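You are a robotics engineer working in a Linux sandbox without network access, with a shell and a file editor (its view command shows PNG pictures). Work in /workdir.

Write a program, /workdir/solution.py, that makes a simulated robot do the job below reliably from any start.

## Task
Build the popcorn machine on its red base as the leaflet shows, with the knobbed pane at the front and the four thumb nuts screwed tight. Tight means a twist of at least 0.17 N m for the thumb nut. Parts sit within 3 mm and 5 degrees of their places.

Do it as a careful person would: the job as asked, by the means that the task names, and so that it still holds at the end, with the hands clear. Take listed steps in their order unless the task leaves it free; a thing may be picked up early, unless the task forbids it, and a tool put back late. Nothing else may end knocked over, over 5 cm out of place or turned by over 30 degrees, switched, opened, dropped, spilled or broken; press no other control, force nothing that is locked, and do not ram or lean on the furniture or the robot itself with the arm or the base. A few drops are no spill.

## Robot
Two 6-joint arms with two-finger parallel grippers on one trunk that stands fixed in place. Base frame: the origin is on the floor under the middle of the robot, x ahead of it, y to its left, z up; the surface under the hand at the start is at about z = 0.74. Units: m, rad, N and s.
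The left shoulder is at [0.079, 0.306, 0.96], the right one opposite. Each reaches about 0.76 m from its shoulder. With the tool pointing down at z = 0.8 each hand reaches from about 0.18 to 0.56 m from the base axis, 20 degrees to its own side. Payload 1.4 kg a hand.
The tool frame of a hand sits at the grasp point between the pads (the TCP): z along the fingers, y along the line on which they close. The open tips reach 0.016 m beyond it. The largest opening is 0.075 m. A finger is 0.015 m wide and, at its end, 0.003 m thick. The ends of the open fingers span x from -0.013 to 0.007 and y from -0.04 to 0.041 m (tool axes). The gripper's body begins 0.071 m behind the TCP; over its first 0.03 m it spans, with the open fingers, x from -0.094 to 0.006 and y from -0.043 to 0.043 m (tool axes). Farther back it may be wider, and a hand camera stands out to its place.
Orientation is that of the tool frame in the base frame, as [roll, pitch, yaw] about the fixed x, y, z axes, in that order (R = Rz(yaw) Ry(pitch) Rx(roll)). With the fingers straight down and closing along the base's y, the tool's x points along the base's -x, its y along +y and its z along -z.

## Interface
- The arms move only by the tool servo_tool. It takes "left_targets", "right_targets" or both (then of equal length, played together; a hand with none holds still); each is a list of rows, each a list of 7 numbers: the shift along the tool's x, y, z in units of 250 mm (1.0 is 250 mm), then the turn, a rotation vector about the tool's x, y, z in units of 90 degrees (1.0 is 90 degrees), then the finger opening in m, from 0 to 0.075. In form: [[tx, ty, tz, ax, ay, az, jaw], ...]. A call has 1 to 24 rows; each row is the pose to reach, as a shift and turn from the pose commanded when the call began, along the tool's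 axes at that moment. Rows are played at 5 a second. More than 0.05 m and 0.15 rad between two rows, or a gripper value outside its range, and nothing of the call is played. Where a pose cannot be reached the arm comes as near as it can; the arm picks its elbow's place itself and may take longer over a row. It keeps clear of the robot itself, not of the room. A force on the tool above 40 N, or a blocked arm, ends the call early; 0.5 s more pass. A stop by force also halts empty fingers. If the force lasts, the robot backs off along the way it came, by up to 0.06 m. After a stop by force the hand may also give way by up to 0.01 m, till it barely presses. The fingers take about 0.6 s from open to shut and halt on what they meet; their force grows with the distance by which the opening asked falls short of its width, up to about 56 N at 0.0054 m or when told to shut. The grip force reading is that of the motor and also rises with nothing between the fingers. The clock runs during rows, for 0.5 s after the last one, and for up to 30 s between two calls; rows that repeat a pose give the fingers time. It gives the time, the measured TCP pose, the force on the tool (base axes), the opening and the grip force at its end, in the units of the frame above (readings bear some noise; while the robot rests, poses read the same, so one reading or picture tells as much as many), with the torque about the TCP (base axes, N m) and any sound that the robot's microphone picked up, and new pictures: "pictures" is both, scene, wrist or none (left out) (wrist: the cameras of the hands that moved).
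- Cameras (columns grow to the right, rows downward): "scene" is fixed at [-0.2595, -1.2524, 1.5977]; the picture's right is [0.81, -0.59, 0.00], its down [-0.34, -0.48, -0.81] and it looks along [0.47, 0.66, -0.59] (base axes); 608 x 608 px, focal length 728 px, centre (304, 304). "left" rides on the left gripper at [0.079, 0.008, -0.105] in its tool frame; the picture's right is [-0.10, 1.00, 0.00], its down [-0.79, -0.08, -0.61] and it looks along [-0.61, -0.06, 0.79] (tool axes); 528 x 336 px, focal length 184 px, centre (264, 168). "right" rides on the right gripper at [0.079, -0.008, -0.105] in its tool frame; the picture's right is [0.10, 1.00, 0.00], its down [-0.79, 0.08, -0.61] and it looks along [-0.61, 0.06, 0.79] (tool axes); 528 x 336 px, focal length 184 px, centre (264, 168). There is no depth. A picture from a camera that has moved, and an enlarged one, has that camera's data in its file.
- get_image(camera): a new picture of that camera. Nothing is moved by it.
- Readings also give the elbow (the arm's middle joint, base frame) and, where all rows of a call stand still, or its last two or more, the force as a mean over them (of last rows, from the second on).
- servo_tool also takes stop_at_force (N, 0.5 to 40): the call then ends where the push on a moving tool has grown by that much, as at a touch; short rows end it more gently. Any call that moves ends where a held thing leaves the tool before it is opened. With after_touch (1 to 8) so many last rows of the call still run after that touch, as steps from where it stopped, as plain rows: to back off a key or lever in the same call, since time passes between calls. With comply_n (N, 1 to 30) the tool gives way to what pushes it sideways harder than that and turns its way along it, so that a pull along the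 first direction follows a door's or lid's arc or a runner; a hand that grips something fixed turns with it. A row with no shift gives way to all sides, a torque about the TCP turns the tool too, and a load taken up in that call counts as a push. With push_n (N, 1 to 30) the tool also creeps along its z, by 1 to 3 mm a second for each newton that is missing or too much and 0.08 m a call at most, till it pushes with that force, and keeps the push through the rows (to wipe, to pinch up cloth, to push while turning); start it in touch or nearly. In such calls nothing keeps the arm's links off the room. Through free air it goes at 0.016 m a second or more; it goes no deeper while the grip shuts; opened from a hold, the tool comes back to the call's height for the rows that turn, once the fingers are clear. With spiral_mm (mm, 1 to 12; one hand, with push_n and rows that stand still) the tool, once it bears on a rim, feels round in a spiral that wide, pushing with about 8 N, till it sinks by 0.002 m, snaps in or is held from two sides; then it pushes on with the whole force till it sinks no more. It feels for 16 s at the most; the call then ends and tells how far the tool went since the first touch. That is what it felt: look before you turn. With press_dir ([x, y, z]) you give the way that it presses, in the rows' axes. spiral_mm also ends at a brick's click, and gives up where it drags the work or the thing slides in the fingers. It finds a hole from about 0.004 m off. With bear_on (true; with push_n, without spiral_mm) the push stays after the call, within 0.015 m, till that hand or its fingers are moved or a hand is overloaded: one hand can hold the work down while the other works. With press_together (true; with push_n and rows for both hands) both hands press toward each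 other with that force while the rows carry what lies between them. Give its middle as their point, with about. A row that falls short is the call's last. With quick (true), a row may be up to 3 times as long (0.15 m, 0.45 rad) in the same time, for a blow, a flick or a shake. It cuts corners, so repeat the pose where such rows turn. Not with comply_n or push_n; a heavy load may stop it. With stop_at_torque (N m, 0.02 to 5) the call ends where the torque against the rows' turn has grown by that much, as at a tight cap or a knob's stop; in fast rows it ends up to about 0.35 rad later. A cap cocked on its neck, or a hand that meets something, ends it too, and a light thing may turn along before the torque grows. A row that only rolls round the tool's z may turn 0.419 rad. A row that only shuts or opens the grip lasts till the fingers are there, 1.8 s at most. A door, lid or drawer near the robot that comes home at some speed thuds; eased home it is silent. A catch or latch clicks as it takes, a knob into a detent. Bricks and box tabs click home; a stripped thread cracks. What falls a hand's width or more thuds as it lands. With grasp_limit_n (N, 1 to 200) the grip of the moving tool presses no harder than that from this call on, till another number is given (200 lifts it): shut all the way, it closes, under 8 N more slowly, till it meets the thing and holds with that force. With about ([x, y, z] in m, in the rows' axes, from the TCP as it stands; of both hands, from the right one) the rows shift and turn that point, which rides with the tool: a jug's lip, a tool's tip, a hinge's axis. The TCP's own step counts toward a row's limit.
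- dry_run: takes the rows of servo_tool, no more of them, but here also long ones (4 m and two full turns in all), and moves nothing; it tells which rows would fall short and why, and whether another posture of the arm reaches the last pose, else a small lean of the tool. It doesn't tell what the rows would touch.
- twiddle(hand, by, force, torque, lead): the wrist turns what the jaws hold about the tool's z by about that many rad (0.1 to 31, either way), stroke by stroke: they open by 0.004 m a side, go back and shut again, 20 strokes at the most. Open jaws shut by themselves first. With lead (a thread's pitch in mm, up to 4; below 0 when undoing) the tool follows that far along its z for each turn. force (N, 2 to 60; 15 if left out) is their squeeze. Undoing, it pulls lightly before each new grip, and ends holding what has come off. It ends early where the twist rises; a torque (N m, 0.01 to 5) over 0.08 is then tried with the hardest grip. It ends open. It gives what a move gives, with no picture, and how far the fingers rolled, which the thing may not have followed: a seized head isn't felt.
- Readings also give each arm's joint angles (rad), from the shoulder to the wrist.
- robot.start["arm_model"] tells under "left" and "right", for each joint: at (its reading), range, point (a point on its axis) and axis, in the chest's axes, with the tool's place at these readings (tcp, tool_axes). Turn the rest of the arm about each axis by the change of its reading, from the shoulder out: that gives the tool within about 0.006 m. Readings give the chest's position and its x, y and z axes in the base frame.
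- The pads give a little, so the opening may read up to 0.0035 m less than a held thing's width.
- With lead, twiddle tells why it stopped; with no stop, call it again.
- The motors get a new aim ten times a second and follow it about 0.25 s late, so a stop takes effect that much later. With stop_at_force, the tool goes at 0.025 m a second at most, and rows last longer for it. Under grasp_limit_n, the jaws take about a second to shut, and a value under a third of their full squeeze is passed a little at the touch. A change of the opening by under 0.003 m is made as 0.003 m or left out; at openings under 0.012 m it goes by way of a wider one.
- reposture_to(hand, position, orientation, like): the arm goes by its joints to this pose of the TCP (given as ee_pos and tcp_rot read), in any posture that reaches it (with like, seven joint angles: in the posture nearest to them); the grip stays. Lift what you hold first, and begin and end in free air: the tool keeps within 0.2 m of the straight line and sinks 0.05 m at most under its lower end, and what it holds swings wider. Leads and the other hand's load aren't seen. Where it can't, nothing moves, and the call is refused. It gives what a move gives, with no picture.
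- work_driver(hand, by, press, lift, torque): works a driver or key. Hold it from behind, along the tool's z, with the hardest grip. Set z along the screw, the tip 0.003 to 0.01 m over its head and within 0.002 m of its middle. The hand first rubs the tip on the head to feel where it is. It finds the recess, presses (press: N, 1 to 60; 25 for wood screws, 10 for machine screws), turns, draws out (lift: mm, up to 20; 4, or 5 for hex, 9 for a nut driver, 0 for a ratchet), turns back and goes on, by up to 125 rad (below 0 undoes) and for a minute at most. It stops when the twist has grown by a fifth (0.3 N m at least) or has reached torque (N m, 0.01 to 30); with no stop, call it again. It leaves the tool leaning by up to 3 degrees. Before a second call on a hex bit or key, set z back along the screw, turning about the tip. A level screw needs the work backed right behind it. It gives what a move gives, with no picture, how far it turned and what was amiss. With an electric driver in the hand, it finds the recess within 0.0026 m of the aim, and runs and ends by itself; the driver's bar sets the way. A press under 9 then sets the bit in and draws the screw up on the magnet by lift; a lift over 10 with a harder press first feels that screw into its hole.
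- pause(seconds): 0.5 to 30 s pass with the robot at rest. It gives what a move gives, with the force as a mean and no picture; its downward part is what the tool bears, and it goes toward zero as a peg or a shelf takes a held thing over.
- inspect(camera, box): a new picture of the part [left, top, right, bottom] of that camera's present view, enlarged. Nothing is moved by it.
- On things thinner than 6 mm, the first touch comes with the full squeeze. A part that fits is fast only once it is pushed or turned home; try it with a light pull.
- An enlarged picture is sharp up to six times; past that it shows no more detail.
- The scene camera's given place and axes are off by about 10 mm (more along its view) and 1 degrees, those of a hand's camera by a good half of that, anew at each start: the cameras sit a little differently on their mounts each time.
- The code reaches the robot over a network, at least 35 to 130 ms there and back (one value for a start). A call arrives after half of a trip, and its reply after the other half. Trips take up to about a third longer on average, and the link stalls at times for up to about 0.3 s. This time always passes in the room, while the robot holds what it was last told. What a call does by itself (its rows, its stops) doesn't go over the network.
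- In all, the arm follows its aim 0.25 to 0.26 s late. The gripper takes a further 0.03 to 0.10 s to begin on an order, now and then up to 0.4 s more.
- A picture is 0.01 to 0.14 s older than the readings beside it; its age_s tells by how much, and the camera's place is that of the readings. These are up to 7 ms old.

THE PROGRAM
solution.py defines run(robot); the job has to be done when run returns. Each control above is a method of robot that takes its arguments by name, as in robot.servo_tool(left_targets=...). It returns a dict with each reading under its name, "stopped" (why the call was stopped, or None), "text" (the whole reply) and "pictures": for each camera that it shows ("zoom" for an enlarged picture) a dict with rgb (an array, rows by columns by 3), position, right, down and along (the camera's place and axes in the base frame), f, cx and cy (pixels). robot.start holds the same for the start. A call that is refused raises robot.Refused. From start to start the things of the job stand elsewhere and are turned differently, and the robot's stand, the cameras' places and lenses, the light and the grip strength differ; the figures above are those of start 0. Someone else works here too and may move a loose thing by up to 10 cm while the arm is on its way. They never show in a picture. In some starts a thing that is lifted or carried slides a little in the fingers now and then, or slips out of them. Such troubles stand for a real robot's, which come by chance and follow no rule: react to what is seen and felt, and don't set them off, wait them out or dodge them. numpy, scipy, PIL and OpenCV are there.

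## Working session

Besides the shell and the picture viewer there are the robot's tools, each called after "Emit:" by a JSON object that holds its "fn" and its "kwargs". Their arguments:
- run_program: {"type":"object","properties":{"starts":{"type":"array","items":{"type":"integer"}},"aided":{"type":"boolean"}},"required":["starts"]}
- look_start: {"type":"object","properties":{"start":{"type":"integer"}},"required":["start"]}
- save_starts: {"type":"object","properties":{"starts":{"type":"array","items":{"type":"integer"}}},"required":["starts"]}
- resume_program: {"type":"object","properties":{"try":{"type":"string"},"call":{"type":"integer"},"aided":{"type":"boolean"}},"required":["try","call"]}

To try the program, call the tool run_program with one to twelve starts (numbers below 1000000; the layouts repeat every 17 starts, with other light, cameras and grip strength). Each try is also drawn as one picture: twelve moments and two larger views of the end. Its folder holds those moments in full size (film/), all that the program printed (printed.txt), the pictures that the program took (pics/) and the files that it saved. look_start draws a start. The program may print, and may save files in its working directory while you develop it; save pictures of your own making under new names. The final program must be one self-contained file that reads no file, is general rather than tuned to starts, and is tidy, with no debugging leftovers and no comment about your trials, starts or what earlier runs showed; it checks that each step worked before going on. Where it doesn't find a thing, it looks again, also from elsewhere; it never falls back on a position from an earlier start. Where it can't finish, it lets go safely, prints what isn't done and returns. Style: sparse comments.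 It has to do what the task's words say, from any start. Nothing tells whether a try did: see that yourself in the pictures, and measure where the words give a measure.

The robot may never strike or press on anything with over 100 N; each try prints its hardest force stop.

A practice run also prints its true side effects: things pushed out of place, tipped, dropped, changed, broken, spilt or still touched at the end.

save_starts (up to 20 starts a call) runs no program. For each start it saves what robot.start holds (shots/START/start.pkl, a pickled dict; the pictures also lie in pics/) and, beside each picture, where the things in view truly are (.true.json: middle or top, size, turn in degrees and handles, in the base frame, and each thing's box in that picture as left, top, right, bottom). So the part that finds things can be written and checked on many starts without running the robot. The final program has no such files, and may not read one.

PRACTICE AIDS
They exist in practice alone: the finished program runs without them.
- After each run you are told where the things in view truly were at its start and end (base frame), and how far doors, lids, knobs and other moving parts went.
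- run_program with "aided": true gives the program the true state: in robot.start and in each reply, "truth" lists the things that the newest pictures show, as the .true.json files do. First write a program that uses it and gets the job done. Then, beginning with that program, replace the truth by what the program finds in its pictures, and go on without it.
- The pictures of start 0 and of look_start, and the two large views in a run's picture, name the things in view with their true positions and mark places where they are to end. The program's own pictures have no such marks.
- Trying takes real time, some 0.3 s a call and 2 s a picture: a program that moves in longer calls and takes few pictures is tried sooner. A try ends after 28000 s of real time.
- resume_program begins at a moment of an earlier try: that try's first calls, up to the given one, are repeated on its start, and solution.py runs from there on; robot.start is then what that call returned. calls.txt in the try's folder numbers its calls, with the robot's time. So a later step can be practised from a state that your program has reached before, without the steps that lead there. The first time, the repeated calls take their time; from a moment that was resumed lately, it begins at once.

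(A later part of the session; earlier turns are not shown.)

```bash
cd /workdir; cat src/80_job.py src/79_screwing.py
```

```text
# ---------------------------------------------------------------- the job

ATTEMPTS = 8


class Job(Screwing):
    def seat(self, goal, depth):
        """Fit the held part at its goal, which lies this far below where it first meets its seat."""
        thing, rim = self.right.held, up(depth) @ goal
        self.approach(rim, depth)
        for attempt in range(4):
            if thing.name == 'post':
                started = self.tuck(rim, attempt)
            elif thing.kind.passable:
                started = self.slot(rim, thing.shape.hull[:, 0].max(), min(0.008, depth / 3), (-1) ** attempt, 0.8 * (thing.name == 'sign'))
            else:
                over = up(-0.004) @ self.hover(up(0.004) @ rim)
                started = not self.mates or self.settle(over, 0.003)
            if started and self.sink(pose(self.lean(goal[:3, 3]) * (thing.name != 'roof')) @ goal, 1 if thing.kind.level > 0.06 else 4):
                return
            self.bear(between(self.where(), up(0.008) @ rim, 4 + int(depth / 0.01)))
        raise Trouble('the %s did not go in' % thing.name)

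    def misfit(self, thing, goal):
        """How far a part on the base is from its goal; under 1 will do."""
        middle = thing.shape.hull[:, 2].max() / 2 * Z
        shift = (apply(thing.local, middle) - apply(goal, middle) - self.lean(apply(goal, middle))) @ goal[:3, :3]
        askew = wrap(yaw_of(inv(goal) @ thing.local), thing.shape.period) if thing.shape.period and thing.name != 'stirrer' else 0
        play = (7, 4.5) if thing.kind.passable else {'lid': 2.7, 'nut': 7}.get(thing.name, 4.5)
        return max(norm(shift[:2] / play) / MM, shift[2] / (0.003 if self.mates or thing.name == 'post' else 0.002), -shift[2] / 0.005,
                   norm(thing.local[:2, 2]) / 0.09, abs(askew) / (0.2 if thing.name == 'post' else 0.07))

    def sits(self, thing, goal):
        """Whether a part has come to rest at its goal; before saying no, both cameras look again from new places."""
        for again in (False, True):
            for arm in (self.right, self.left) * again:
                self.rest(self.left)
                self.view(arm, thing, thing.points()[::6], 0.2)
            try:
                self.sight(thing)
            except Lost:
                if again:
                    raise
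                continue
            log('PLACED', thing.name, diff(thing.local, goal) * 1000, round(self.misfit(thing, goal), 2))
            if self.misfit(thing, goal) < 1:
                return True
        return False

    def install(self, thing, goal, depth):
        placed = thing.carrier is self.base and norm((thing.local - goal)[:2, 3]) < 0.012
        if thing.name == 'nut':
            if not placed:
                self.fetch(thing, turned(up(0.005) @ goal, 0), depth, self.stroke_costs(goal))
                self.start_nut(goal, depth)
            self.tighten(thing, goal)
        elif not placed or self.misfit(thing, goal) > 1:
            goal = self.fetch(thing, turned(goal, thing.shape.period), depth)
            self.seat(goal, depth)
            self.let_go(self.right, self.base)
        if not self.sits(thing, goal):
            raise Trouble('the %s does not sit right' % thing.name)
        thing.fitted, thing.goal = True, goal
        thing.local = pose((thing.local - goal)[:3, 3] * (1, 1, 0) * (thing.name == 'roof')) @ goal
        self.rest(self.left)

    def back_off(self):
        for arm in sorted((self.left, self.right), key=lambda arm: bool(arm.held)):
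            for _ in range(6 if arm.held else 2):
                if self.clearance(arm, arm.q, arm.gap, load=arm.held and (arm.held, arm.held.local))[0] > 0.012:
                    break
                arm.line(up(0.03) @ arm.pose() if arm.held else arm.pose() @ up(-0.03))

    def refind(self, thing):
        """Look for a thing where it was, then round about there, then all over the table."""
        if isinstance(thing.carrier, Arm):
            self.travel(thing.carrier, thing.carrier.joints(up(0.02) @ thing.carrier.pose())[0])
            return
        if thing.dropped:
            below = upright((*thing.pose()[:2, 3], self.table + thing.kind.floor), yaw_of(thing.pose()))
            thing.local, thing.dropped = thing.home if norm((below - thing.home)[:2, 3]) < 0.02 else below, False
        place, pictures = thing.pose()[:3, 3], []
        if thing.carrier is None:
            place = np.r_[place[:2], self.table]
        arms = sorted((self.left, self.right), key=lambda arm: norm(place - shoulder(arm.side)))
        for arm in arms:
            self.rest(arm)
        for arm in arms:
            try:
                self.view(arm, thing, around(place + 0.05 * Z, 0.03), 0.28)
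            except Trouble:
                continue
            pictures.append(arm.close_up(around(place, 0.13)))
            shot('lost_%d' % Spy.n, pictures[-1])
            shown = self.look(arm, thing, 2 * NUDGED)
            self.rest(arm)
            if shown:
                return
        for shift in (None, 0, 0.15):
            for arm in arms * (shift is not None):
                pictures += self.sweep(arm, shift)
                self.rest(arm)
            score, T = Survey(self, pictures).find(thing.kind, thing=thing)[0]
            log('refind', thing.name, round(score, 2), T is not None and diff(T, thing.pose()) * 1000)
            if score > 0.25:
                thing.put(T)
                return
        raise Trouble('the %s was not found again' % thing.name)

    def persist(self, action, *arguments):
        """Carry a step through, getting clear and looking again whenever it fails."""
        lost = None
        for attempt in range(ATTEMPTS):
            self.doubt = min(0.2 * attempt, 0.8)
            try:
                if attempt:
                    self.back_off()
                if lost:
                    self.refind(lost)
                    lost = None
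                return action(*arguments)
            except (Trouble, ValueError, self.right.robot.Refused) as trouble:
                log('TROUBLE', trouble, where_from(self))
                lost, last = getattr(trouble, 'thing', lost), trouble
        raise Trouble(last)

    def steps(self):
        """The leaflet's steps: part, its place on the base (mm), its turn, and how deep it goes in (mm)."""
        yield from (('pan', (0, 0, -4), 0, 58.5), ('heater', (0, 0, -0.8), 0, 55), ('pot', (0, 0, 20.5), 0, 34),
                    ('stirrer', (0, 0, 24.6), 0, 30), ('lid', (0, 0, 64.5), 0, 4))
        self.persist(self.bring_base)
        self.persist(self.keep_in_reach, self.named('roof')[0], up(0.13), 0.017)
        sockets = sorted(SOCKETS, key=lambda at: -norm(apply(self.base.pose(), np.r_[at, 0] * MM) - shoulder(-1)))
        yield from (('post', (*at, -27), 0, 27) for at in sockets)
        yield from (('narrow pane', (way * sockets[0][0], 0, 0), PI / 2, 130) for way in (1, -1))
        yield from (('wide pane', (0, 65, 0), 0, 130), ('knobbed pane', (0, -65, 0), 0, 130), ('roof', (0, 0, 130), 0, 17))
        yield from (('nut', (*at, 138), 0, 9) for at in sockets)
        yield from (('cup', (0, 36, 119.7), 0, 18.3), ('sign', (0, -10, 143), 0, 15))

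    def step(self, name, at, yaw, depth):
        thing = min((thing for thing in self.named(name) if not thing.fitted),
                    key=lambda thing: (name == 'nut' and min(self.take_costs(self.right, thing).min(), self.take_costs(self.left, thing).min() + 1),
                                       thing.pose()[0, 3]))
        goal = upright(np.array(at) * MM, yaw)
        self.mates = [mate for mate in self.things if mate.fitted and mate.name in WOBBLE
                      and mate.distance(apply(self.base.pose() @ goal, thing.shape.hull)).min() < 0.011]
        if name == 'nut':
            self.mates = [*self.named('roof'), Thing('stud', stud_shape(), goal, self.base)]
        self.persist(self.install, thing, goal, depth * MM)

    def put_back(self, arm):
        if arm.held:
            self.rest(self.other(arm))
            self.set_down(arm, arm.held.home)

    def withdraw(self):
        """Put down whatever is still held and take both hands away."""
        for action in (self.put_back, self.rest):
            for arm in (self.left, self.right):
                try:
                    self.persist(action, arm)
                except Trouble as trouble:
                    print('While withdrawing:', trouble)


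def run(robot):
    job = Job(robot)
    try:
        job.learn()
        for step in job.steps():
            job.step(*step)
    except Trouble as trouble:
        print('Stopped:', trouble)
    job.withdraw()
    left = [thing.name for thing in job.things if thing.kind and not thing.fitted and thing.name != 'base']
    print('Not done: ' + (', '.join(left) or 'everything') if left or not job.named('nut') else 'The popcorn machine is built.')


# ---------------------------------------------------------------- the thumb nuts

TIGHT = 0.28
WRIST_FRICTION = 0.11
NUT_OPENING = 0.037


class Screwing(Fitting):
    def stroke(self, goal, tilt):
        """The longest run of tool poses, at this tilt, that turns a nut at this goal clockwise."""
        place, arm = (self.base.pose() @ goal)[:3, 3], self.right
        tools = tool(place + 0.0205 * Z, bearing(arm, place) - degrees(-150, 150, 7.5), np.full(41, tilt))
        free = self.effort(arm, up(np.array([0, 0.03]))[None] @ tools[:, None]) < 1.0
        free[free] = np.isfinite(self.crowding(arm, up(0.002) @ tools[free][:, None], NUT_OPENING, self.named('nut')))
        return max((tools[i:j] for i, j in np.flatnonzero(np.diff(np.r_[0, free, 0])).reshape(-1, 2)), key=len, default=tools[:0])[:24]

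    def stroke_costs(self, goal):
        """For each grip on a nut, how short a stroke it allows."""
        lengths = np.array([len(self.stroke(goal, tilt)) for tilt in TILTS])
        log('strokes', lengths)
        costs = np.where(lengths > 6, 1.2 * (1 - lengths / max(lengths.max(), 1)) + 0.5 * (TILTS > 0.65), np.inf)
        return np.resize(costs, len(KINDS['nut'].grips))

    def start_nut(self, goal, depth):
        """Set the held nut on its stud and give it a first turn."""
        arm, nut, stud = self.right, self.right.held, self.mates[-1]
        tools = self.stroke(goal, np.arccos(-nut.grip[2, 2]) * -np.sign(nut.grip[2, 0]))
        if len(tools) < 5:
            raise Trouble('there is no room to turn the nut')
        poses = goal @ spun(yaw_of(inv(self.base.pose() @ goal) @ tools @ inv(nut.grip)))
        self.approach(up(depth) @ poses[0], depth)
        for _ in range(4):
            over = self.hover(up(depth + 0.003) @ poses[0], tolerance=0.0015)
            if self.settle(up(stud.local[2, 3] + depth - over[2, 3]) @ over, 0.0015):
                break
            self.bear(between(self.where(), over, 3))
        else:
            raise Trouble('the nut missed its stud')
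        probe(self, stud)
        poses = up(-0.001) @ pose(self.where()[:3, 3] - goal[:3, 3]) @ poses
        self.rest(self.left)
        arm.grip(0, 2, grasp_limit_n=15)
        self.bear(poses, -2.5 * Z)
        log('  nut turned', diff(self.where(), goal)[:3] * 1000, arm.torque)
        self.let_go(arm, self.base)

    def pinch(self, nut, squeeze):
        self.right.grip(0, 2, grasp_limit_n=squeeze)
        if not nut.kind.least < self.right.gap < nut.kind.width + 0.004:
            self.right.grip(NUT_OPENING)
            raise Lost(nut)

    def wring(self, tools):
        """Turn on in small steps, feeling the twist; True once it is enough."""
        arm, angle, twists = self.right, 0.0, [0, 0]
        while angle < 0.13 * (len(tools) - 1) and arm.gap > KINDS['nut'].least:
            arm.steer([about(tools[0, :3, 3], -angle * Z) @ tools[0]] * 2, -0.7 * Z)
            twists.append(arm.torque[2] - WRIST_FRICTION)
            twist = np.mean(twists[-3:])
            log('   wring', round(angle * 1000), round(-diff(arm.pose(), tools[0])[5] * 1000), round(arm.torque[2], 2), diff(arm.pose(), tools[0])[:3] * 1000, round(arm.gap * 1000, 1))
            if twist > TIGHT or (angle > 0.4 and twist < 0.05):
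                return twist > TIGHT
            angle += min((TIGHT - twist) / 7 + 0.01, 0.035)
        return False

    def tighten(self, nut, goal):
        """Run the nut down with a light grip till it binds, then wring it with a hard one."""
        arm, lengths = self.right, [len(self.stroke(goal, tilt)) - 8 * abs(tilt) for tilt in TILTS[:-1]]
        tools = self.stroke(pose(self.lean(goal[:3, 3])) @ goal, TILTS[np.argmax(lengths)])
        self.rest(self.left)
        arm.jaw = NUT_OPENING
        self.travel(arm, arm.joints(up(0.03) @ tools[0])[0])
        binds = tight = False
        for count in range(int(12 * 48 / len(tools))):
            if norm(diff(arm.pose(), tools[0])[:3]) > 0.002:
                arm.reach(tools[0], 0.002, 0.006)
            self.pinch(nut, 200 if binds else 14)
            if binds:
                tight, binds = self.wring(tools), False
            else:
                binds = not arm.steer(tools[1:], -0.7 * Z, stop_at_torque=0.1) or arm.torque[2] > WRIST_FRICTION + 0.1
                log('  stroke', count, len(tools), round(arm.torque[2], 2), round(arm.gap * 1000, 1), diff(arm.pose(), tools[-1]) * 1000)
            arm.grip(NUT_OPENING, 3)
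            if tight:
                break
            arm.steer(tools[norm(diff(tools, arm.pose())[:, 3:], axis=1).argmin()::-1])
        arm.line(up(0.03) @ arm.pose())
        nut.local = pose(self.lean(goal[:3, 3])) @ goal
        if not tight:
            raise Trouble('the nut did not come tight')
```

```bash
cd /workdir; cat src/76_moving.py
```

```text
# ---------------------------------------------------------------- bringing things within reach

TRAIL = 0.19


def ball_gap(first, second):
    return (cdist(first[0], second[0]) - first[1][:, None] - second[1]).min()


@functools.cache
def hand_gaps(kind):
    """Least distance between the hands, for each pair of a left and a right grip on the same thing."""
    left, right = hand_balls(kind.opening, 1), hand_balls(kind.opening, -1)
    theirs = apply(kind.grips, right[:, :3]).reshape(-1, 3)
    return np.array([((cdist(mine, theirs) - left[:, 3:]).min(0).reshape(-1, len(right)) - right[:, 3]).min(1)
                     for mine in apply(kind.grips, left[:, :3])])


class Moving(Handling):
    """Chooses grips, passes parts from hand to hand and draws heavy things nearer."""

    def take_costs(self, arm, thing, wanted=0.0):
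        """For each grip, the cost of taking the thing from where it is."""
        kind = thing.kind
        if isinstance(thing.carrier, Arm):
            apart = norm(diff(kind.grips, inv(thing.local)) * (1, 1, 1, 0.1, 0.1, 0.1), axis=1)
            return np.where((apart == apart.min()) & (arm is thing.carrier), 0, np.inf)
        runs = taking(thing.pose(), kind.grips)
        costs = self.effort(arm, runs) + kind.costs + self.random.uniform(0, self.doubt, len(runs))
        usable = np.isfinite(costs + wanted)
        costs[usable] += self.crowding(arm, runs[usable, :3], kind.opening, [thing] * (thing is self.base))
        return costs

    def give_costs(self, thing, goals, depth, wanted=0.0):
        """For each grip, the cost of fitting the thing with the right hand, and the best of the goals."""
        kind = thing.kind
        runs = giving(self.base.pose() @ goals[:, None], kind.grips, depth)
        rough = self.effort(self.right, runs) + kind.costs
        costs = np.full(rough.shape, np.inf)
        best = cheapest(rough + wanted, 600)
        for k in set(best[0]):
            mine = best[1][best[0] == k]
            ghost, jaw = Thing(thing.name, thing.shape, goals[k], self.base), kind.width + 0.01
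            costs[k, mine] = rough[k, mine] + np.maximum(self.crowding(self.right, runs[k, mine, :2], jaw, [thing]),
                                                         self.crowding(self.right, runs[k, mine, 2:], jaw, [thing], [ghost]))
        return costs.min(0), goals[costs.argmin(0)]

    def fetch(self, thing, goals, depth, dislike=0.0):
        """Get the thing into the right hand, held so that it can be fitted; gives the goal to use."""
        kind, right = thing.kind, self.right
        for relays in range(3):
            take = self.take_costs(right, thing)
            give, goal = self.give_costs(thing, goals, depth, take + dislike)
            give = give + dislike
            cost, grips, meetings = (take + give).min(), [(take + give).argmin()], []
            log('direct', thing.name, cost.round(2))
            if cost > 1.6 + relays + self.doubt + 9 * (thing.carrier is self.base):
                ideal, ideal_goal = self.give_costs(thing, goals, depth, dislike)
                ideal = ideal + dislike
                plan = self.plan_passes(thing, take, ideal) if kind.passable else self.plan_relay(thing, ideal)
                if plan and plan[0] < cost + 0.6:
                    if not kind.passable:
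                        self.relay(thing, *plan[1:])
                        continue
                    (cost, grips, meetings), goal = plan, ideal_goal
            if not np.isfinite(cost):
                break
            lift = depth + 0.02 if thing.carrier is self.base else LIFT
            self.pick(self.left if len(meetings) == 1 else right, thing, kind.grips[grips[0]], lift)
            for grip, meeting in zip(grips[1:], meetings):
                self.hand_over(thing, meeting, kind.grips[grip])
            return goal[grips[-1]]
        raise Trouble('the %s could not be brought within reach' % thing.name)

    def plan_passes(self, thing, take_right, give):
        """Cost, grips and meeting poses for getting a thing to the right hand by way of the left."""
        kind, arms = thing.kind, (self.left, self.right)
        x, y, z, yaw, roll = grid((0.33, 0.42), (-0.02, 0.07), (0.23, 0.3), degrees(0, 340, 20), (-PI / 2, 0, PI / 2))
        meetings = pose(np.c_[x, y, self.table + z], turn(2, yaw) @ turn(0, roll)) @ up(-kind.level / 2)
        points = apply(meetings, thing.shape.hull)
        meetings = meetings[np.min([other.distance(points).min(1) for other in self.things if other is not thing], 0) > 0.035]
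        left, right = (np.float32(self.effort(arm, taking(meetings[:, None], kind.grips)[..., (0, 2), :, :])) for arm in arms)
        gaps, take_left, checked = hand_gaps(kind), self.take_costs(self.left, thing), {}
        pairs = np.array([(column[:, None] + right).min(0) for column in left.T]) + kind.costs[:, None]
        pairs = 0.5 * pairs + np.where(gaps > 0.01, (0.006 + 0.02 * self.doubt) / gaps.clip(0.001), np.inf)

        def meet(i, j):
            for m in cheapest(left[:, i] + right[:, j], 25)[0]:
                angles = [arm.joints(run[:3])[0] for arm, run in zip(arms, taking(meetings[m], kind.grips[[i, j]]))]
                balls = [[arm.balls(q, kind.opening) for q in run] for arm, run in zip(arms, angles)]
                if (min(ball_gap(balls[0][a], balls[1][b]) for a, b in ((2, 2), (2, 1), (1, 2), (2, 0), (0, 2))) > 0.01
                        and min(self.clearance(arm, q, kind.opening, [thing], partner=False).min() for arm, q in zip(arms, angles)) > 0.025):
                    return meetings[m]
            pairs[i, j] = np.inf

        for _ in range(60):
            second_hand = (pairs + take_right).min(1) + 0.5
            total = np.minimum(take_left, second_hand)[:, None] + pairs + give
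            i, j = np.unravel_index(total.argmin(), total.shape)
            if not np.isfinite(total[i, j]):
                break
            steps = [(i, (pairs[i] + take_right).argmin())] * int(second_hand[i] < take_left[i]) + [(i, j)]
            checked.update({pair: meet(*pair) for pair in steps if pair not in checked})
            if all(checked[pair] is not None for pair in steps):
                log('pass', total[i, j].round(2), [(round(gaps[p] * 1000), checked[p][:3, 3] * 1000, kind.grips[p[0]][:3, 3] * 1000, kind.grips[p[0]][:3, 2], kind.grips[p[1]][:3, 3] * 1000, kind.grips[p[1]][:3, 2]) for p in steps])
                return total[i, j], [pair[1] for pair in steps[:-1]] + [i, j], [checked[pair] for pair in steps]
        return None

    def hand_over(self, thing, meeting, grip):
        giver = thing.carrier
        taker = self.other(giver)
        self.travel(giver, giver.joints(meeting @ inv(thing.local))[0])
        giver.reach(meeting @ inv(thing.local), 0.005)
        self.grasp(taker, thing, grip)
        self.let_go(giver)
        self.rest(giver)

    def plan_relay(self, thing, give, keep_off=()):
        """Cost, arm, grip and free place for setting a thing down where the right hand can take it well."""
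        kind, draw, plans = thing.kind, self.random.uniform, []
        radius = norm(thing.shape.hull[:, :2], axis=1).max()
        points = np.c_[draw(self.table_edge + radius + 0.01, 0.62, 6000), draw(-0.7, 0.15, 6000), [self.table + 0.01] * 6000]
        room = np.min([other.distance(points) for other in (*self.things, *keep_off) if other is not thing], 0) - radius
        (free,) = cheapest(np.where(room > 0.014, draw(size=6000), np.inf), 1500)
        spots = upright(points[free] - 0.01 * Z, draw(-PI, PI, len(free)))
        (seconds,) = cheapest(give + draw(0, 0.15, len(give)), 24)
        onward = (self.effort(self.right, taking(spots[:, None], kind.grips[seconds])[..., 2:, :, :]) + give[seconds]).min(1, initial=np.inf)
        spots, rough = spots[np.isfinite(onward)], (onward + 0.01 / room[free].clip(0, 0.05))[np.isfinite(onward)]
        for arm in (self.right, self.left):
            take = self.take_costs(arm, thing)
            (firsts,) = cheapest(take + draw(0, 0.15, len(take)), 16)
            runs = taking(spots[:, None], kind.grips[firsts])
            costs = self.effort(arm, runs[..., ::2, :, :]) + take[firsts] + rough[:, None]
            for s, k in zip(*cheapest(costs, 60)):
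                plans.append((costs[s, k] + self.crowding(arm, runs[s, k:k + 1], kind.opening, [thing])[0], arm, kind.grips[firsts[k]], spots[s]))
        for cost, arm, grip, spot in sorted(plans, key=lambda plan: plan[0])[:30]:
            runs, ghost = taking(spot, kind.grips[seconds]), Thing(thing.name, thing.shape, spot)
            if np.isfinite(cost + (self.effort(self.right, runs) + self.crowding(self.right, runs[:, :3], kind.opening, [thing], [ghost, *keep_off])).min()):
                log('relay', thing.name, arm.name, cost.round(2), spot[:3, 3] * 1000, grip[:3, 3] * 1000, grip[:3, 2])
                return cost, arm, grip, spot
        return None

    def relay(self, thing, arm, grip, spot):
        self.pick(arm, thing, grip)
        self.set_down(arm, spot)

    def keep_in_reach(self, thing, goal, depth):
        """Move a part early if the frame, once it stands, would bar the way to it."""
        kind, frame = thing.kind, Thing('frame', Shape().block(184, 154, 0, 150), np.eye(4), self.base)
        runs = taking(thing.pose(), kind.grips)
        if min((self.effort(arm, runs) + self.crowding(arm, runs, kind.opening, [thing], [frame])).min() for arm in (self.left, self.right)) > 0.5:
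            plan = self.plan_relay(thing, self.give_costs(thing, turned(goal, thing.shape.period), depth)[0], [frame])
            if plan:
                self.relay(thing, *plan[1:])

    def misplacement(self, T):
        """How far a pose of the base is from those at which the right arm can do all the work; under 1 will do."""
        offset = T[..., :2, 3] - shoulder(-1)[:2]
        askew = abs(wrap(yaw_of(T) - np.arctan2(offset[..., 1], offset[..., 0])))
        lane = norm(T[..., None, :2, 3] - self.lane(), axis=-1).min(-1, initial=1)
        return np.max([abs(abs(askew - PI / 2) - PI / 4) / 0.2, 0.75 * (askew < PI / 2), abs(norm(offset, axis=-1) - 0.345) / 0.05,
                       (self.table_edge + 0.115 - T[..., 0, 3]) / 0.045, (0.21 - lane) / 0.04], 0)

    def lane(self):
        """Places that the right arm has to pass to take panes that the left cannot reach."""
        points = np.zeros((0, 2))
        for thing in self.things:
            if thing.kind and thing.kind.passable and thing.carrier is None:
                runs = taking(thing.pose(), thing.kind.grips)
                if self.effort(self.left, runs).min() > 1:
                    wrist = apply(runs[self.effort(self.right, runs).argmin(), 0], -TIP)
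                    points = np.r_[points, np.linspace(shoulder(-1), wrist, 20)[:, :2]]
        return points

    def plan_drag(self, count=4000, steps=24):
        """A grip on the base, and the poses through which it trails behind the hand."""
        base, arm, draw = self.base, self.right, self.random.uniform
        riders = [thing for thing in self.things if thing is base or thing.carrier is base]
        take = self.take_costs(arm, base)
        if not np.isfinite(take).any():
            raise Trouble('the base is out of reach')
        chosen = self.random.choice(cheapest(take, 12)[0], count)
        grips = base.kind.grips[chosen]
        hitch = grips[:, :3, 3] * (1, 1, 0)
        length, swing = draw(0.03, 0.45, count), np.linspace(draw(-1.7, 1.7, count), draw(-1.7, 1.7, count), steps).T
        yaw = yaw_of(base.pose()) + np.c_[0 * length, np.cumsum(np.sin(swing), 1) * length[:, None] / steps / TRAIL]
        way = yaw[:, :-1] + np.arctan2(hitch[:, 1], hitch[:, 0])[:, None] + swing
        walked = np.cumsum(np.dstack([np.cos(way), np.sin(way), 0 * way]), 1) * length[:, None, None] / steps
        hand = apply(base.pose(), hitch)[:, None] + np.concatenate([0 * walked[:, :1], walked], 1)
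        paths = upright(hand, yaw) @ pose(-hitch)[:, None]
        costs = 1.5 * self.misplacement(paths[:, -1]).clip(0.25) + length + 0.2 * (swing ** 2).mean(1) + 0.5 * take[chosen]
        (best,) = cheapest(costs, 150)
        paths, grips, costs = paths[best], grips[best], costs[best]
        costs += 0.5 * self.effort(arm, paths[:, ::3] @ grips[:, None]) + 20 * (self.table_edge + 0.07 - paths[..., 0, 3].min(1)).clip(0)
        loose = [thing for thing in self.things if thing.name in ('nut', 'cup')]
        gaps = {thing: self.footprint_gap(paths, thing) for thing in self.things if thing not in riders}
        for thing, gap in gaps.items():
            costs += 0.25 * (gap < 0.025) if thing in loose else (0.025 - gap[:]).clip(0) * 30 + 3 * (gap < min(0.004, self.footprint_gap(paths[:1, :1], thing)[0] - 0.001))
        (best,) = cheapest(costs, 25)
        runs = paths[best, ::4] @ grips[best, None]
        lead = pose(0.05 * unit((runs[:, -1] - runs[:, -2])[:, :3, 3])) @ runs[:, -1]
        costs = costs[best] + 0.5 * self.crowding(arm, runs, 0.008, riders + loose)
        costs += np.minimum(self.crowding(arm, lead[:, None], 0.008, self.things), 0.6)
        if not np.isfinite(costs).any():
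            raise Trouble('no way was found to draw the base nearer')
        k = best[costs.argmin()]
        log('drag plan', costs.min().round(2), paths[k, -1][:3, 3] * 1000, self.misplacement(paths[k, -1]), [(t.name, (g[k] * 1000).round()) for t, g in gaps.items() if g[k] < 0.03])
        return grips[k], paths[k], [thing for thing in loose if gaps[thing][k] < 0.025]

    def footprint_gap(self, paths, thing):
        """For each path of the base, how near it comes to the thing, seen from above."""
        points = np.unique((thing.points()[::6, :2] / 0.004).round(), axis=0) * 0.004
        local = abs(apply(inv(paths[:, ::2]), np.c_[points, 0 * points[:, 0]])[..., :2]) - (0.098, 0.089)
        return (norm(local.clip(0), axis=-1) + local.max(-1).clip(None, 0)).min((1, 2))

    def drag(self, grip, path):
        """Pinch the wall of a socket, take part of the weight and draw the base along."""
        arm, base, at = self.right, self.base, 0.012 * Z
        self.grasp(arm, base, grip)
        tools = up(0.002) @ path @ inv(path[0]) @ arm.pose()
        along = np.r_[0, np.cumsum(norm(np.diff(tools[:, :3, 3], axis=0), axis=1))]
        pull, done = np.zeros(3), 0
        for stroke in range(int(along[-1] / 0.015) + 8):
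            done += norm(tools[done:done + 12, :2, 3] - arm.pose()[:2, 3], axis=1).argmin()
            twist = diff(arm.pose(), tools[done])[5]
            log('drag', done, pull, (diff(arm.pose(), tools[done]) * 1000), arm.gap)
            if along[-1] - along[done] < 0.004 or abs(twist) > 0.2 or arm.gap < 0.004:
                break
            pull = arm.force(at) * (1, 1, 0)
            pull = pull * min(1, 17 / (norm(pull) + 1e-6)) + Z * min(4 + 3 * stroke, 9)
            ahead = np.searchsorted(along, along[done] + 0.022).clip(0, len(along) - 1)
            if not arm.steer(between(tools[done], tools[ahead], 5), pull, at):
                break
        arm.steer([arm.pose()] * 4, pull * np.linspace(0.75, 0, 4)[:, None], at)
        T = base.pose()
        self.let_go(arm)
        base.put(upright((*T[:2, 3], path[0, 2, 3]), yaw_of(T)))

    def bring_base(self):
        for _ in range(6):
            if self.misplacement(self.base.pose()) < 1:
                return
            grip, path, in_the_way = self.plan_drag()
            for thing in in_the_way:
                plan = self.plan_relay(thing, thing.kind.costs, [Thing('way', Shape().block(230, 210, -50, 0), T) for T in path[::4]])
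                if plan:
                    self.relay(thing, *plan[1:])
            self.drag(grip, path)
            self.view(self.right, self.base, self.base.points(), 0.26)
            if not self.look(self.right, self.base, 4 * NUDGED):
                raise Lost(self.base)
            log('base', self.base.pose()[:3, 3] * 1000, self.misplacement(self.base.pose()), diff(self.base.pose(), path[-1]) * 1000)
        raise Trouble('the base could not be drawn nearer')
```

```bash
cd /workdir; cat src/40_arm.py src/78_assembly.py
```

```text
# ---------------------------------------------------------------- one arm

OPEN = 0.075
STIFFNESS = np.array([80, 80, 80, 10, 10, 10])
DEADBAND = np.array([5.5, 10.5, 8, 6, 5, 8]) * 1e-3
GIVE = np.array([0, 0.8, 1.1, 4, 3.5, 0]) * 1e-3
BEND = np.array([0.08, 0.07, 0.09, 0.04, 0.035, 0.03])
SAG = np.array([10, 45, 35, 80, 80, 50]) * 1e-3
LASH = np.array([1.9, 0, 0, 0, 0, 1.1]) * 1e-3
ARM_BALLS = [(1, (0, 0, z), 0.05) for z in (0, .07, .14, .2, .264)]
ARM_BALLS += [(2, (-.06, 0, z), 0.04) for z in (0, .06, .12, .18, .245)] + [(3, (0, 0, .074), 0.048)]


class Arm:
    """Moves one arm by its joints and keeps the difference between read and true angles."""

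    def __init__(self, robot, name):
        self.robot, self.name, self.side = robot, name, 1 if name == 'left' else -1
        self.aim, self.bias = None, np.zeros(3)
        self.read(robot.start)
        self.given_mount = inv(self.read_pose) @ self.camera_of(robot.start['pictures'][name])
        self.mount, self.offset, self.give, self.shift = self.given_mount, np.zeros(6), GIVE, np.zeros(3)
        self.aim, self.first, self.in_step = self.q, self.q, False
        self.sag = np.zeros(6)
        self.jaw, self.held, self.grey = OPEN, None, np.full(3, 95.0)

    @staticmethod
    def camera_of(data):
        return pose(data['position'], Rotation.from_matrix(np.c_[data['right'], data['down'], data['along']]).as_matrix())

    def read(self, reply):
        angles = Rotation.from_euler('xyz', reply[self.name + '_tcp_rot'])
        self.read_pose = pose(reply[self.name + '_ee_pos'], angles.as_matrix())
        self.take(pose(self.bias) @ self.read_pose)
        self.gap, self.torque = reply[self.name + '_finger_gap'], reply[self.name + '_ft_torque']

    def take(self, T):
        self.q = inverse(T, self.side)[0]
        if self.aim is not None:
            lag = self.aim - self.q
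            self.q -= LASH * np.tanh(lag / 0.002) + BEND * (lag - lag.clip(-DEADBAND, DEADBAND))

    def error(self, q):
        return self.offset + self.give * weight_torque(q, self.side)

    def pose(self, q=None):
        q = self.q if q is None else q
        return pose(self.shift) @ forward(q + self.error(q), self.side)

    def balls(self, q, jaw):
        """Centres and radii of spheres that fill the arm; the hand's come first."""
        F, hand = frames(q + self.error(q), self.side), hand_balls(jaw, self.side)
        links = np.stack([apply(F[link], at) for link, at, _ in ARM_BALLS], -2)
        return np.concatenate([apply(F[6], hand[:, :3]), links], -2) + self.shift, np.r_[hand[:, 3], [r for _, _, r in ARM_BALLS]]

    def joints(self, T):
        """The readings at which the tool truly has these poses, and the room left to the limits."""
        q, room = inverse(pose(-self.shift) @ T, self.side)
        q = q - self.error(q)
        return q, np.minimum(room, np.minimum(q - LOW, HIGH - q).min(-1))

    def photo(self, box=None):
        if box is None:
            data = self.robot.get_image(camera=self.name)['pictures'][self.name]
        else:
            data = self.robot.inspect(camera=self.name, box=[float(v) for v in box])['pictures']['zoom']
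        T = self.camera_of(data) @ inv(self.given_mount)
        self.bias = (T - self.read_pose)[:3, 3].clip(-0.002, 0.002)
        self.take(T)
        return Picture(data, self)

    def pixels(self, points, q=None):
        """Where points lie in the camera's whole view, and how far ahead of it."""
        lens = self.robot.start['pictures'][self.name]
        local = apply(inv(self.pose(q) @ self.mount), points)
        return lens['f'] * local[..., :2] / np.maximum(local[..., 2:], MM) + (lens['cx'], lens['cy']), local[..., 2]

    def view_size(self):
        return np.array(self.robot.start['pictures'][self.name]['rgb'].shape[1::-1])

    def close_up(self, points, most=5.0):
        size = self.view_size()
        pixels = self.pixels(points)[0].clip(0, size)
        low, high = pixels.min(0), pixels.max(0)
        span = size * np.clip(((high - low + 16) / size).max(), 1 / most, 1)
        corner = ((low + high - span) / 2).clip(0, size - span)
        return self.photo([*corner, *(corner + span)])

    def resync(self):
        """Give the arm an absolute aim, since its rows are all relative to the last one."""
        q = self.aim.clip(LOW + 0.02, HIGH - 0.02)
        T, s = forward(q, self.side), -self.side
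        like = [s * q[0], q[1], 0, q[2], q[3], s * q[4] + PI / 2, s * q[5]]
        try:
            reply = self.robot.reposture_to(hand=self.name, position=T[:3, 3].tolist(), like=[float(a) for a in like],
                                            orientation=Rotation.from_matrix(T[:3, :3]).as_euler('xyz').tolist())
        except self.robot.Refused:
            return
        self.aim, self.in_step = q, not reply['stopped']
        self.read(reply)

    def rows_between(self, first, last):
        T = forward(np.linspace(first, last, 7), self.side)
        steps = diff(T[1:], T[:-1])
        return 6 * max(norm(steps[:, :3], axis=1).max() / 0.047, norm(steps[:, 3:], axis=1).max() / 0.142)

    def send(self, aims, jaw=None, **options):
        """Play joint aims, a row each; long steps are split. False if the arm did not get through."""
        self.jaw = self.jaw if jaw is None else float(np.clip(jaw, 0, OPEN))
        if not self.in_step:
            self.resync()
        rows = [self.aim]
        for aim in np.clip(aims, LOW + 0.005, HIGH - 0.005):
            rows += list(np.linspace(rows[-1], aim, 2 + int(self.rows_between(rows[-1], aim)))[1:])
        for first in range(1, len(rows), 24):
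            batch = np.array(rows[first:first + 24])
            steps = diff(inv(forward(self.aim, self.side)) @ forward(batch, self.side), np.eye(4))
            table = np.c_[steps[:, :3] / 0.25, steps[:, 3:] / (PI / 2), [self.jaw] * len(batch)]
            reply = self.robot.servo_tool(**{self.name + '_targets': table.tolist()}, **options)
            self.aim = batch[-1]
            self.read(reply)
            through = not reply['stopped'] and not any(key.startswith(self.name + ' hand') for key in reply)
            if not through:
                self.aim, self.in_step = self.q + self.sag, False
            if self.held and self.gap < self.held.kind.least:
                thing, self.held, self.sag = self.held, None, 0 * self.sag
                thing.put(thing.pose())
                thing.dropped = True
                raise Lost(thing)
            if not through:
                return False
        return True

    def glide(self, path, speed=1.0):
        """Follow joint waypoints, easing into and out of each leg."""
        rows, start = [], self.aim
        for goal in np.asarray(path) + self.sag:
            pace = np.r_[0.4, np.ones(int(1.09 * self.rows_between(start, goal) / speed)), 0.4]
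            rows += list(start + (np.cumsum(pace) / pace.sum())[:, None] * (goal - start))
            start = goal
        return self.send(rows + rows[-1:])

    def levers(self, q, at):
        """Joint torques for a unit force along each axis, at a point that rides with the tool."""
        J = jacobian(q, self.side)
        return J[..., :3] + np.cross(J[..., 3:], (forward(q, self.side)[..., :3, :3] @ at)[..., None, :])

    def steer(self, poses, force=0 * Z, at=0 * Z, **options):
        """Follow tool poses, a row each, leading each joint through its friction and bearing on with the force."""
        path, way, mark, aims = self.joints(np.reshape(poses, (-1, 4, 4)))[0], np.zeros(6), self.q, []
        for q, push in zip(path, np.broadcast_to(force, (len(path), 3))):
            moved = abs(q - mark) > 0.001
            way, mark = np.where(moved, np.sign(q - mark), way), np.where(moved, q, mark)
            aims.append(q + self.sag + way * DEADBAND + self.levers(q, at) @ push / STIFFNESS)
        return self.send(aims, **options)

    def line(self, goal, step=0.012, **options):
        far = diff(goal, self.pose())
        return self.steer(between(self.pose(), goal, 2 + int(max(norm(far[:3]), norm(far[3:]) * 0.2) / step)), **options)

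    def reach(self, goal, tolerance=0.002, step=0.012):
        """Go straight to a pose in free air, learning how much the arm sags."""
        sag = self.sag
        for attempt in range(3):
            if not self.line(goal, step):
                break
            miss = self.joints(goal)[0] - self.q
            if norm(diff(goal, self.pose())[:3]) > 0.008 and attempt:
                break
            self.sag = (self.sag + miss ** 3 / (miss ** 2 + 0.005 ** 2)).clip(-SAG, SAG)
            if norm(diff(goal, self.pose()) * (1, 1, 1, 0.2, 0.2, 0.2)) < tolerance:
                return
        if norm(diff(goal, self.pose()) * (1, 1, 1, 0.2, 0.2, 0.2)) > tolerance + 0.004:
            log('  HELD', diff(goal, self.pose()) * 1000, self.sag * 1000, (self.aim - self.q) * 1000, attempt)
            self.sag = sag
            raise Trouble('the %s arm is held back' % self.name)

    def force(self, at=0 * Z):
        """The force that the tool exerts, from how far the soft joints are held back."""
        weight = 1 / (DEADBAND * STIFFNESS)
        return np.linalg.lstsq(self.levers(self.q, at) * weight[:, None], (self.aim - self.q - self.sag) / DEADBAND, rcond=None)[0]

    def grip(self, jaw, rows=4, **options):
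        return self.send([self.aim] * rows, jaw, **options)




# ---------------------------------------------------------------- fitting the parts

SLACK = spread_of(0.15, 1.5)
PLACED = spread_of(3, 30)
WOBBLE = {'post': spread_of(0.3, 11), 'roof': spread_of((1.2, 1.2, 0.4), (3, 3, 10)), 'stud': spread_of((2, 2, 1), 3)}


def circling(count, turns):
    angles = np.arange(count) * 2 * PI * turns / count
    return np.c_[np.cos(angles), np.sin(angles), 0 * angles] * np.minimum(1, np.arange(count)[::-1, None] / 3)


class Fitting(Moving):
    """Fits the part in the right hand; poses and forces are in the base's frame, points in the part's."""

    def where(self):
        return inv(self.base.pose()) @ self.right.held.pose()

    def tool_for(self, T):
        return self.base.pose() @ T @ inv(self.right.held.local)

    def bear(self, poses, force=0 * Z, at=0 * Z):
        if not self.right.steer(self.tool_for(poses), force @ self.base.pose()[:3, :3].T, apply(self.right.held.local, at)):
            raise Trouble('the right arm was stopped')

    def lean(self, point):
        """How far the mates stand from their goals near this point."""
        shifts, weights = [0 * Z], [1]
        for mate in [mate for mate in self.mates if mate.name == self.mates[-1].name]:
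            near = apply(inv(mate.goal), point).clip(mate.shape.hull.min(0), mate.shape.hull.max(0))
            shifts.append(apply(mate.local, near) - apply(mate.goal, near))
            weights.append((norm(apply(mate.goal, near) - point) + 0.01) ** -4)
        return np.average(shifts, 0, weights) * (1, 1, 0)

    def sight(self, thing, at=0 * Z):
        """Measure the base, a part and its mates with both cameras; the left camera's own error is worked out with them."""
        bodies, focus = [self.base, thing, *self.mates], apply(thing.pose(), at)
        level = upright((*self.base.pose()[:2, 3], self.table + BASE_TOP), yaw_of(self.base.pose()))
        priors, spreads = zip((level, STEADY), in_hand(thing) if self.right.held is thing else (thing.pose(), PLACED),
                              *((level @ mate.local, WOBBLE[mate.name]) for mate in self.mates))
        total = np.linalg.inv(block_diag(*spreads, 2 * STEADY))
        pulls, maps, shown = np.zeros(len(total)), np.eye(len(total)).reshape(len(bodies) + 1, 6, -1), set()
        for k in range(2, len(bodies)):
            maps[k, :, :6] = lever(priors[k][:3, 3] - level[:3, 3])
        watched = bodies[any(mate.name == 'roof' for mate in self.mates):]
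        for arm in (self.right, self.left):
            pictures = [arm.close_up(np.concatenate([body.points(0.008) for body in watched])), arm.close_up(around(focus, 0.025))]
            for k, (body, prior) in enumerate(zip(bodies, priors)):
                if body not in watched or self.blind(arm, body):
                    continue
                depends = maps[k] + lever(prior[:3, 3] - focus) @ maps[-1] * (arm is self.left)
                gain = np.linalg.solve(total, depends.T).T
                found = self.match(self.views(body.shape, pictures, body), nudge(prior, gain @ pulls), spreads[k] / 2 + gain @ depends.T,
                                   slips(thing) if body is self.right.held else ())
                if found:
                    T, _, information, pull = found
                    damped = depends.T @ np.linalg.inv(2 * np.eye(6) + information @ SLACK)
                    total += damped @ information @ depends
                    pulls += damped @ (pull + information @ diff(T, prior))
                    shown.add(body)
        if shown <= {thing} or thing not in shown:
            raise Lost(self.base if shown <= {thing} else thing)
        steps = maps @ np.linalg.solve(total, pulls)
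        log('   sight', *(diff(nudge(prior, step), body.pose()) * 1000 for body, prior, step in zip(bodies[:2], priors, steps)), steps[-1] * 1000)
        for body, prior, step in zip(bodies, priors, steps):
            body.put(nudge(prior, step), body.carrier)
        log('   leans', [self.lean(apply(mate.goal, mate.shape.hull[:, 2].max() * Z))[:2] * 1000 for mate in self.mates])

    def hover(self, wanted, at=0 * Z, tolerance=0.002):
        """Bring the held part to a pose, by sight; gives that pose as shifted with the mates."""
        thing = self.right.held
        target = pose(self.lean(apply(wanted, at))) @ wanted
        for _ in range(4):
            self.right.reach(self.tool_for(target), 0.004, 0.008)
            self.sight(thing, at)
            if not thing.shape.period:
                respin = spun(yaw_of(inv(self.where()) @ wanted))
                thing.local, thing.grip = thing.local @ respin, inv(respin) @ thing.grip
            target = pose(self.lean(apply(wanted, at))) @ wanted
            miss = diff(self.where() @ pose(at), target @ pose(at))
            log('hover', miss * 1000)
            miss = norm(miss * (1, 1, 0.5, 0.05, 0.05, 0.05))
            if miss < tolerance:
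                break
        if miss > 2 * tolerance:
            raise Trouble('the %s could not be held over its place' % thing.name)
        return target

    def approach(self, rim, depth):
        """Hold the part over its seat, with the left camera watching its foot."""
        arm, thing = self.right, self.right.held
        self.rest(self.left)
        height = next((h for h in (0.055, 0.04) if thing.kind.passable and np.isfinite(self.awkwardness(up(h) @ rim))), 0.025)
        self.travel(arm, arm.joints(self.tool_for(up(height) @ rim))[0])
        watched = apply(self.base.pose() @ up(0.003) @ rim, thing.shape.hull[thing.shape.hull[:, 2] < 0.006])
        tools = self.tool_for(up(np.array([0, -depth / 2, -depth])) @ rim)
        self.view(self.left, thing, watched, 0.2, unit(watched.mean(0) - (arm.pose() @ arm.mount)[:3, 3]),
                  arm.joints(np.r_[tools, tools[2:] @ up(-0.035)])[0])
        if thing.kind.passable:
            self.sight(thing)
        self.check_hold(arm)
        self.hover(up(0.015) @ rim, tolerance=0.005)

    def awkwardness(self, T):
        tools = self.tool_for(T)[None, None]
        return (self.effort(self.right, tools) + self.crowding(self.right, tools, self.right.gap, [self.right.held]))[0]

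    def tuck(self, rim, attempt):
        """Start a square foot in its socket: lean it, dip the low corner in, slide that home and straighten up."""
        side = self.right.held.grip[:3, 1]
        corners = [0.01 * (i * np.cross(side, Z) + j * side) for i, j in CORNERS]
        leanings = [rim @ about(corner, np.cross(Z, unit(corner)) * 0.14) for corner in corners]
        (usable,) = cheapest(np.array([self.awkwardness(T) for T in leanings]) + 0.3 * (CORNERS[:, 0] < 0), 3)
        if not len(usable):
            raise Trouble('there is no room to lean the post')
        corner, leaning = corners[usable[attempt % len(usable)]], leanings[usable[attempt % len(usable)]]
        toward = rim[:3, :3] @ unit(corner)
        short = pose(-0.004 * toward) @ leaning
        self.hover(up(0.003) @ short, corner)
        self.bear(between(up(0.003) @ short, up(-0.002) @ short, 6), np.linspace(0, -1.5, 6)[:, None] * Z, corner)
        log('  landed', (apply(self.where(), corner) - apply(rim, corner)) * 1000, toward, self.right.force())
        self.bear(between(up(-0.002) @ short, up(-0.003) @ leaning, 8), np.linspace(0.2, 1.5, 8)[:, None] * toward - 1.5 * Z, corner)
        log('  slid', (apply(self.where(), corner) - apply(rim, corner)) * 1000)
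        twist = spun(0.025 * circling(16, 4)[:, 0])
        self.bear(between(up(-0.003) @ leaning, up(-0.006) @ rim, 16) @ twist, np.linspace(1.2, 0.3, 16)[:, None] * toward - 2 * Z, corner)
        log('  straight', diff(self.where(), rim) * 1000)
        return norm(diff(self.where(), rim)[:2]) < 0.004

    def catch(self, T, corner, way, bias=0 * Z):
        """Land a corner beside its groove and push it across till it drops in."""
        spot, along, stray = apply(T, corner), np.cross(way, Z), 0.0
        self.bear(between(self.where(), up(-0.003) @ T, 5), np.linspace(0, 1, 5)[:, None] * (bias - Z), corner)
        for push in np.arange(0.15, 3.6, 0.3):
            moved = apply(self.where(), corner) - spot
            log('  catch', round(push, 1), round(moved @ way * 1000, 1), moved * 1000, self.right.force())
            if moved[2] < -0.0035 or moved @ way > 0.009:
                return moved @ way < 0.009
            stray = np.clip(stray + 0.6 * moved @ along, -0.003, 0.003)
            self.bear([pose((moved @ way + 0.001) * way - stray * along - 0.003 * Z) @ T] * 2, bias + push * way - 1.5 * Z, corner)
        return False

    def slot(self, rim, half, dip, way, shove):
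        """Start a plate in its grooves: first the end under the hand, then the other."""
        plate = self.right.held
        end = min((1, -1), key=lambda end: self.awkwardness(rim @ about(end * half * X, 0.12 * end * Y))
                  - 0.4 * np.sign(end * (plate.grip[0, 3] - 0.02 * plate.grip[0, 2])))
        first, along, across = end * half * X, end * rim[:3, 0], way * rim[:3, 1]
        start = pose(0.003 * Z - 0.002 * along - 0.002 * across) @ rim @ about(first, 0.12 * end * Y)
        if not self.catch(up(-0.003) @ self.hover(start, first), first, across):
            return False

        def second_start():
            near, far = self.lean(apply(rim, first)), self.lean(apply(rim, -first))
            shift = max(far @ along + 0.0017, near @ along - 0.0015) * along + (near @ across) * across
            swing = (0.002 - (far - near) @ across) / (2 * half) * way * end
            return pose(shift) @ rim @ about(-first, dip / (2 * half) * end * Y) @ about(first, swing * Z)

        self.bear(between(self.where(), second_start() @ about(first, 0.0015 / half * end * Y), 5))
        self.sight(plate, -first)
        log('  second', (apply(self.where(), -first) - apply(second_start(), -first)) * 1000, (apply(self.where(), first) - apply(rim, first)) * 1000, along, across)
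        return self.catch(second_start(), -first, across, shove * along)

    def above(self, T):
        """How far the highest corner of the held part still is above where it would be at T."""
        hull = self.right.held.shape.hull
        return (apply(self.where(), hull) - apply(T, hull))[:, 2].max()

    def settle(self, T, deep):
        """Land the held part at T and circle ever wider, bearing lightly, till all of it has dropped this deep."""
        self.bear(between(self.where(), up(-deep - 0.0015) @ T, 5))
        for radius in (3, 4, 5, 6, 7):
            log('  settle', radius, round(-self.above(T) * 1000, 1), diff(self.where(), T) * 1000, self.right.force())
            if self.above(T) < -deep:
                break
            T = pose((self.where() - T)[:3, 3] * (0.3, 0.3, 0)) @ T
            rounds = radius * MM * circling(16, 1.75) + (min(self.above(T), 0) - 0.0003 * radius) * Z
            self.bear(pose(rounds) @ T @ spun(0.015 * circling(16, 4)[:, 0]), -2 * Z)
        return self.above(T) < -deep

    def sink(self, goal, sway):
        """Lower the held part to its goal by stages, circling where it sticks; True once it is there."""
        stalls = 0
        for _ in range(16):
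            strength, low = min(0.3 + 0.35 * stalls, 1), max(self.above(goal) - (0.015 if stalls else 0.03), 0)
            heights = np.r_[np.linspace(self.where()[2, 3] - goal[2, 3], low, 6)[1:], [low] * 8 * bool(stalls or not low)]
            rounds = circling(len(heights), len(heights) / 6)
            self.bear(up(heights) @ goal @ spun(0.02 * strength * rounds[:, 0]), rounds * sway * strength - (2 + 2 * strength) * Z)
            log('  sunk', stalls, diff(self.where(), goal) * 1000)
            if stalls and self.where()[2, 3] - goal[2, 3] < (0.0038 if self.mates else 0.002):
                return True
            stalls = stalls + 1 if not low or self.above(goal) > low + 0.006 else 0
            if stalls == 4:
                break
        return False
```

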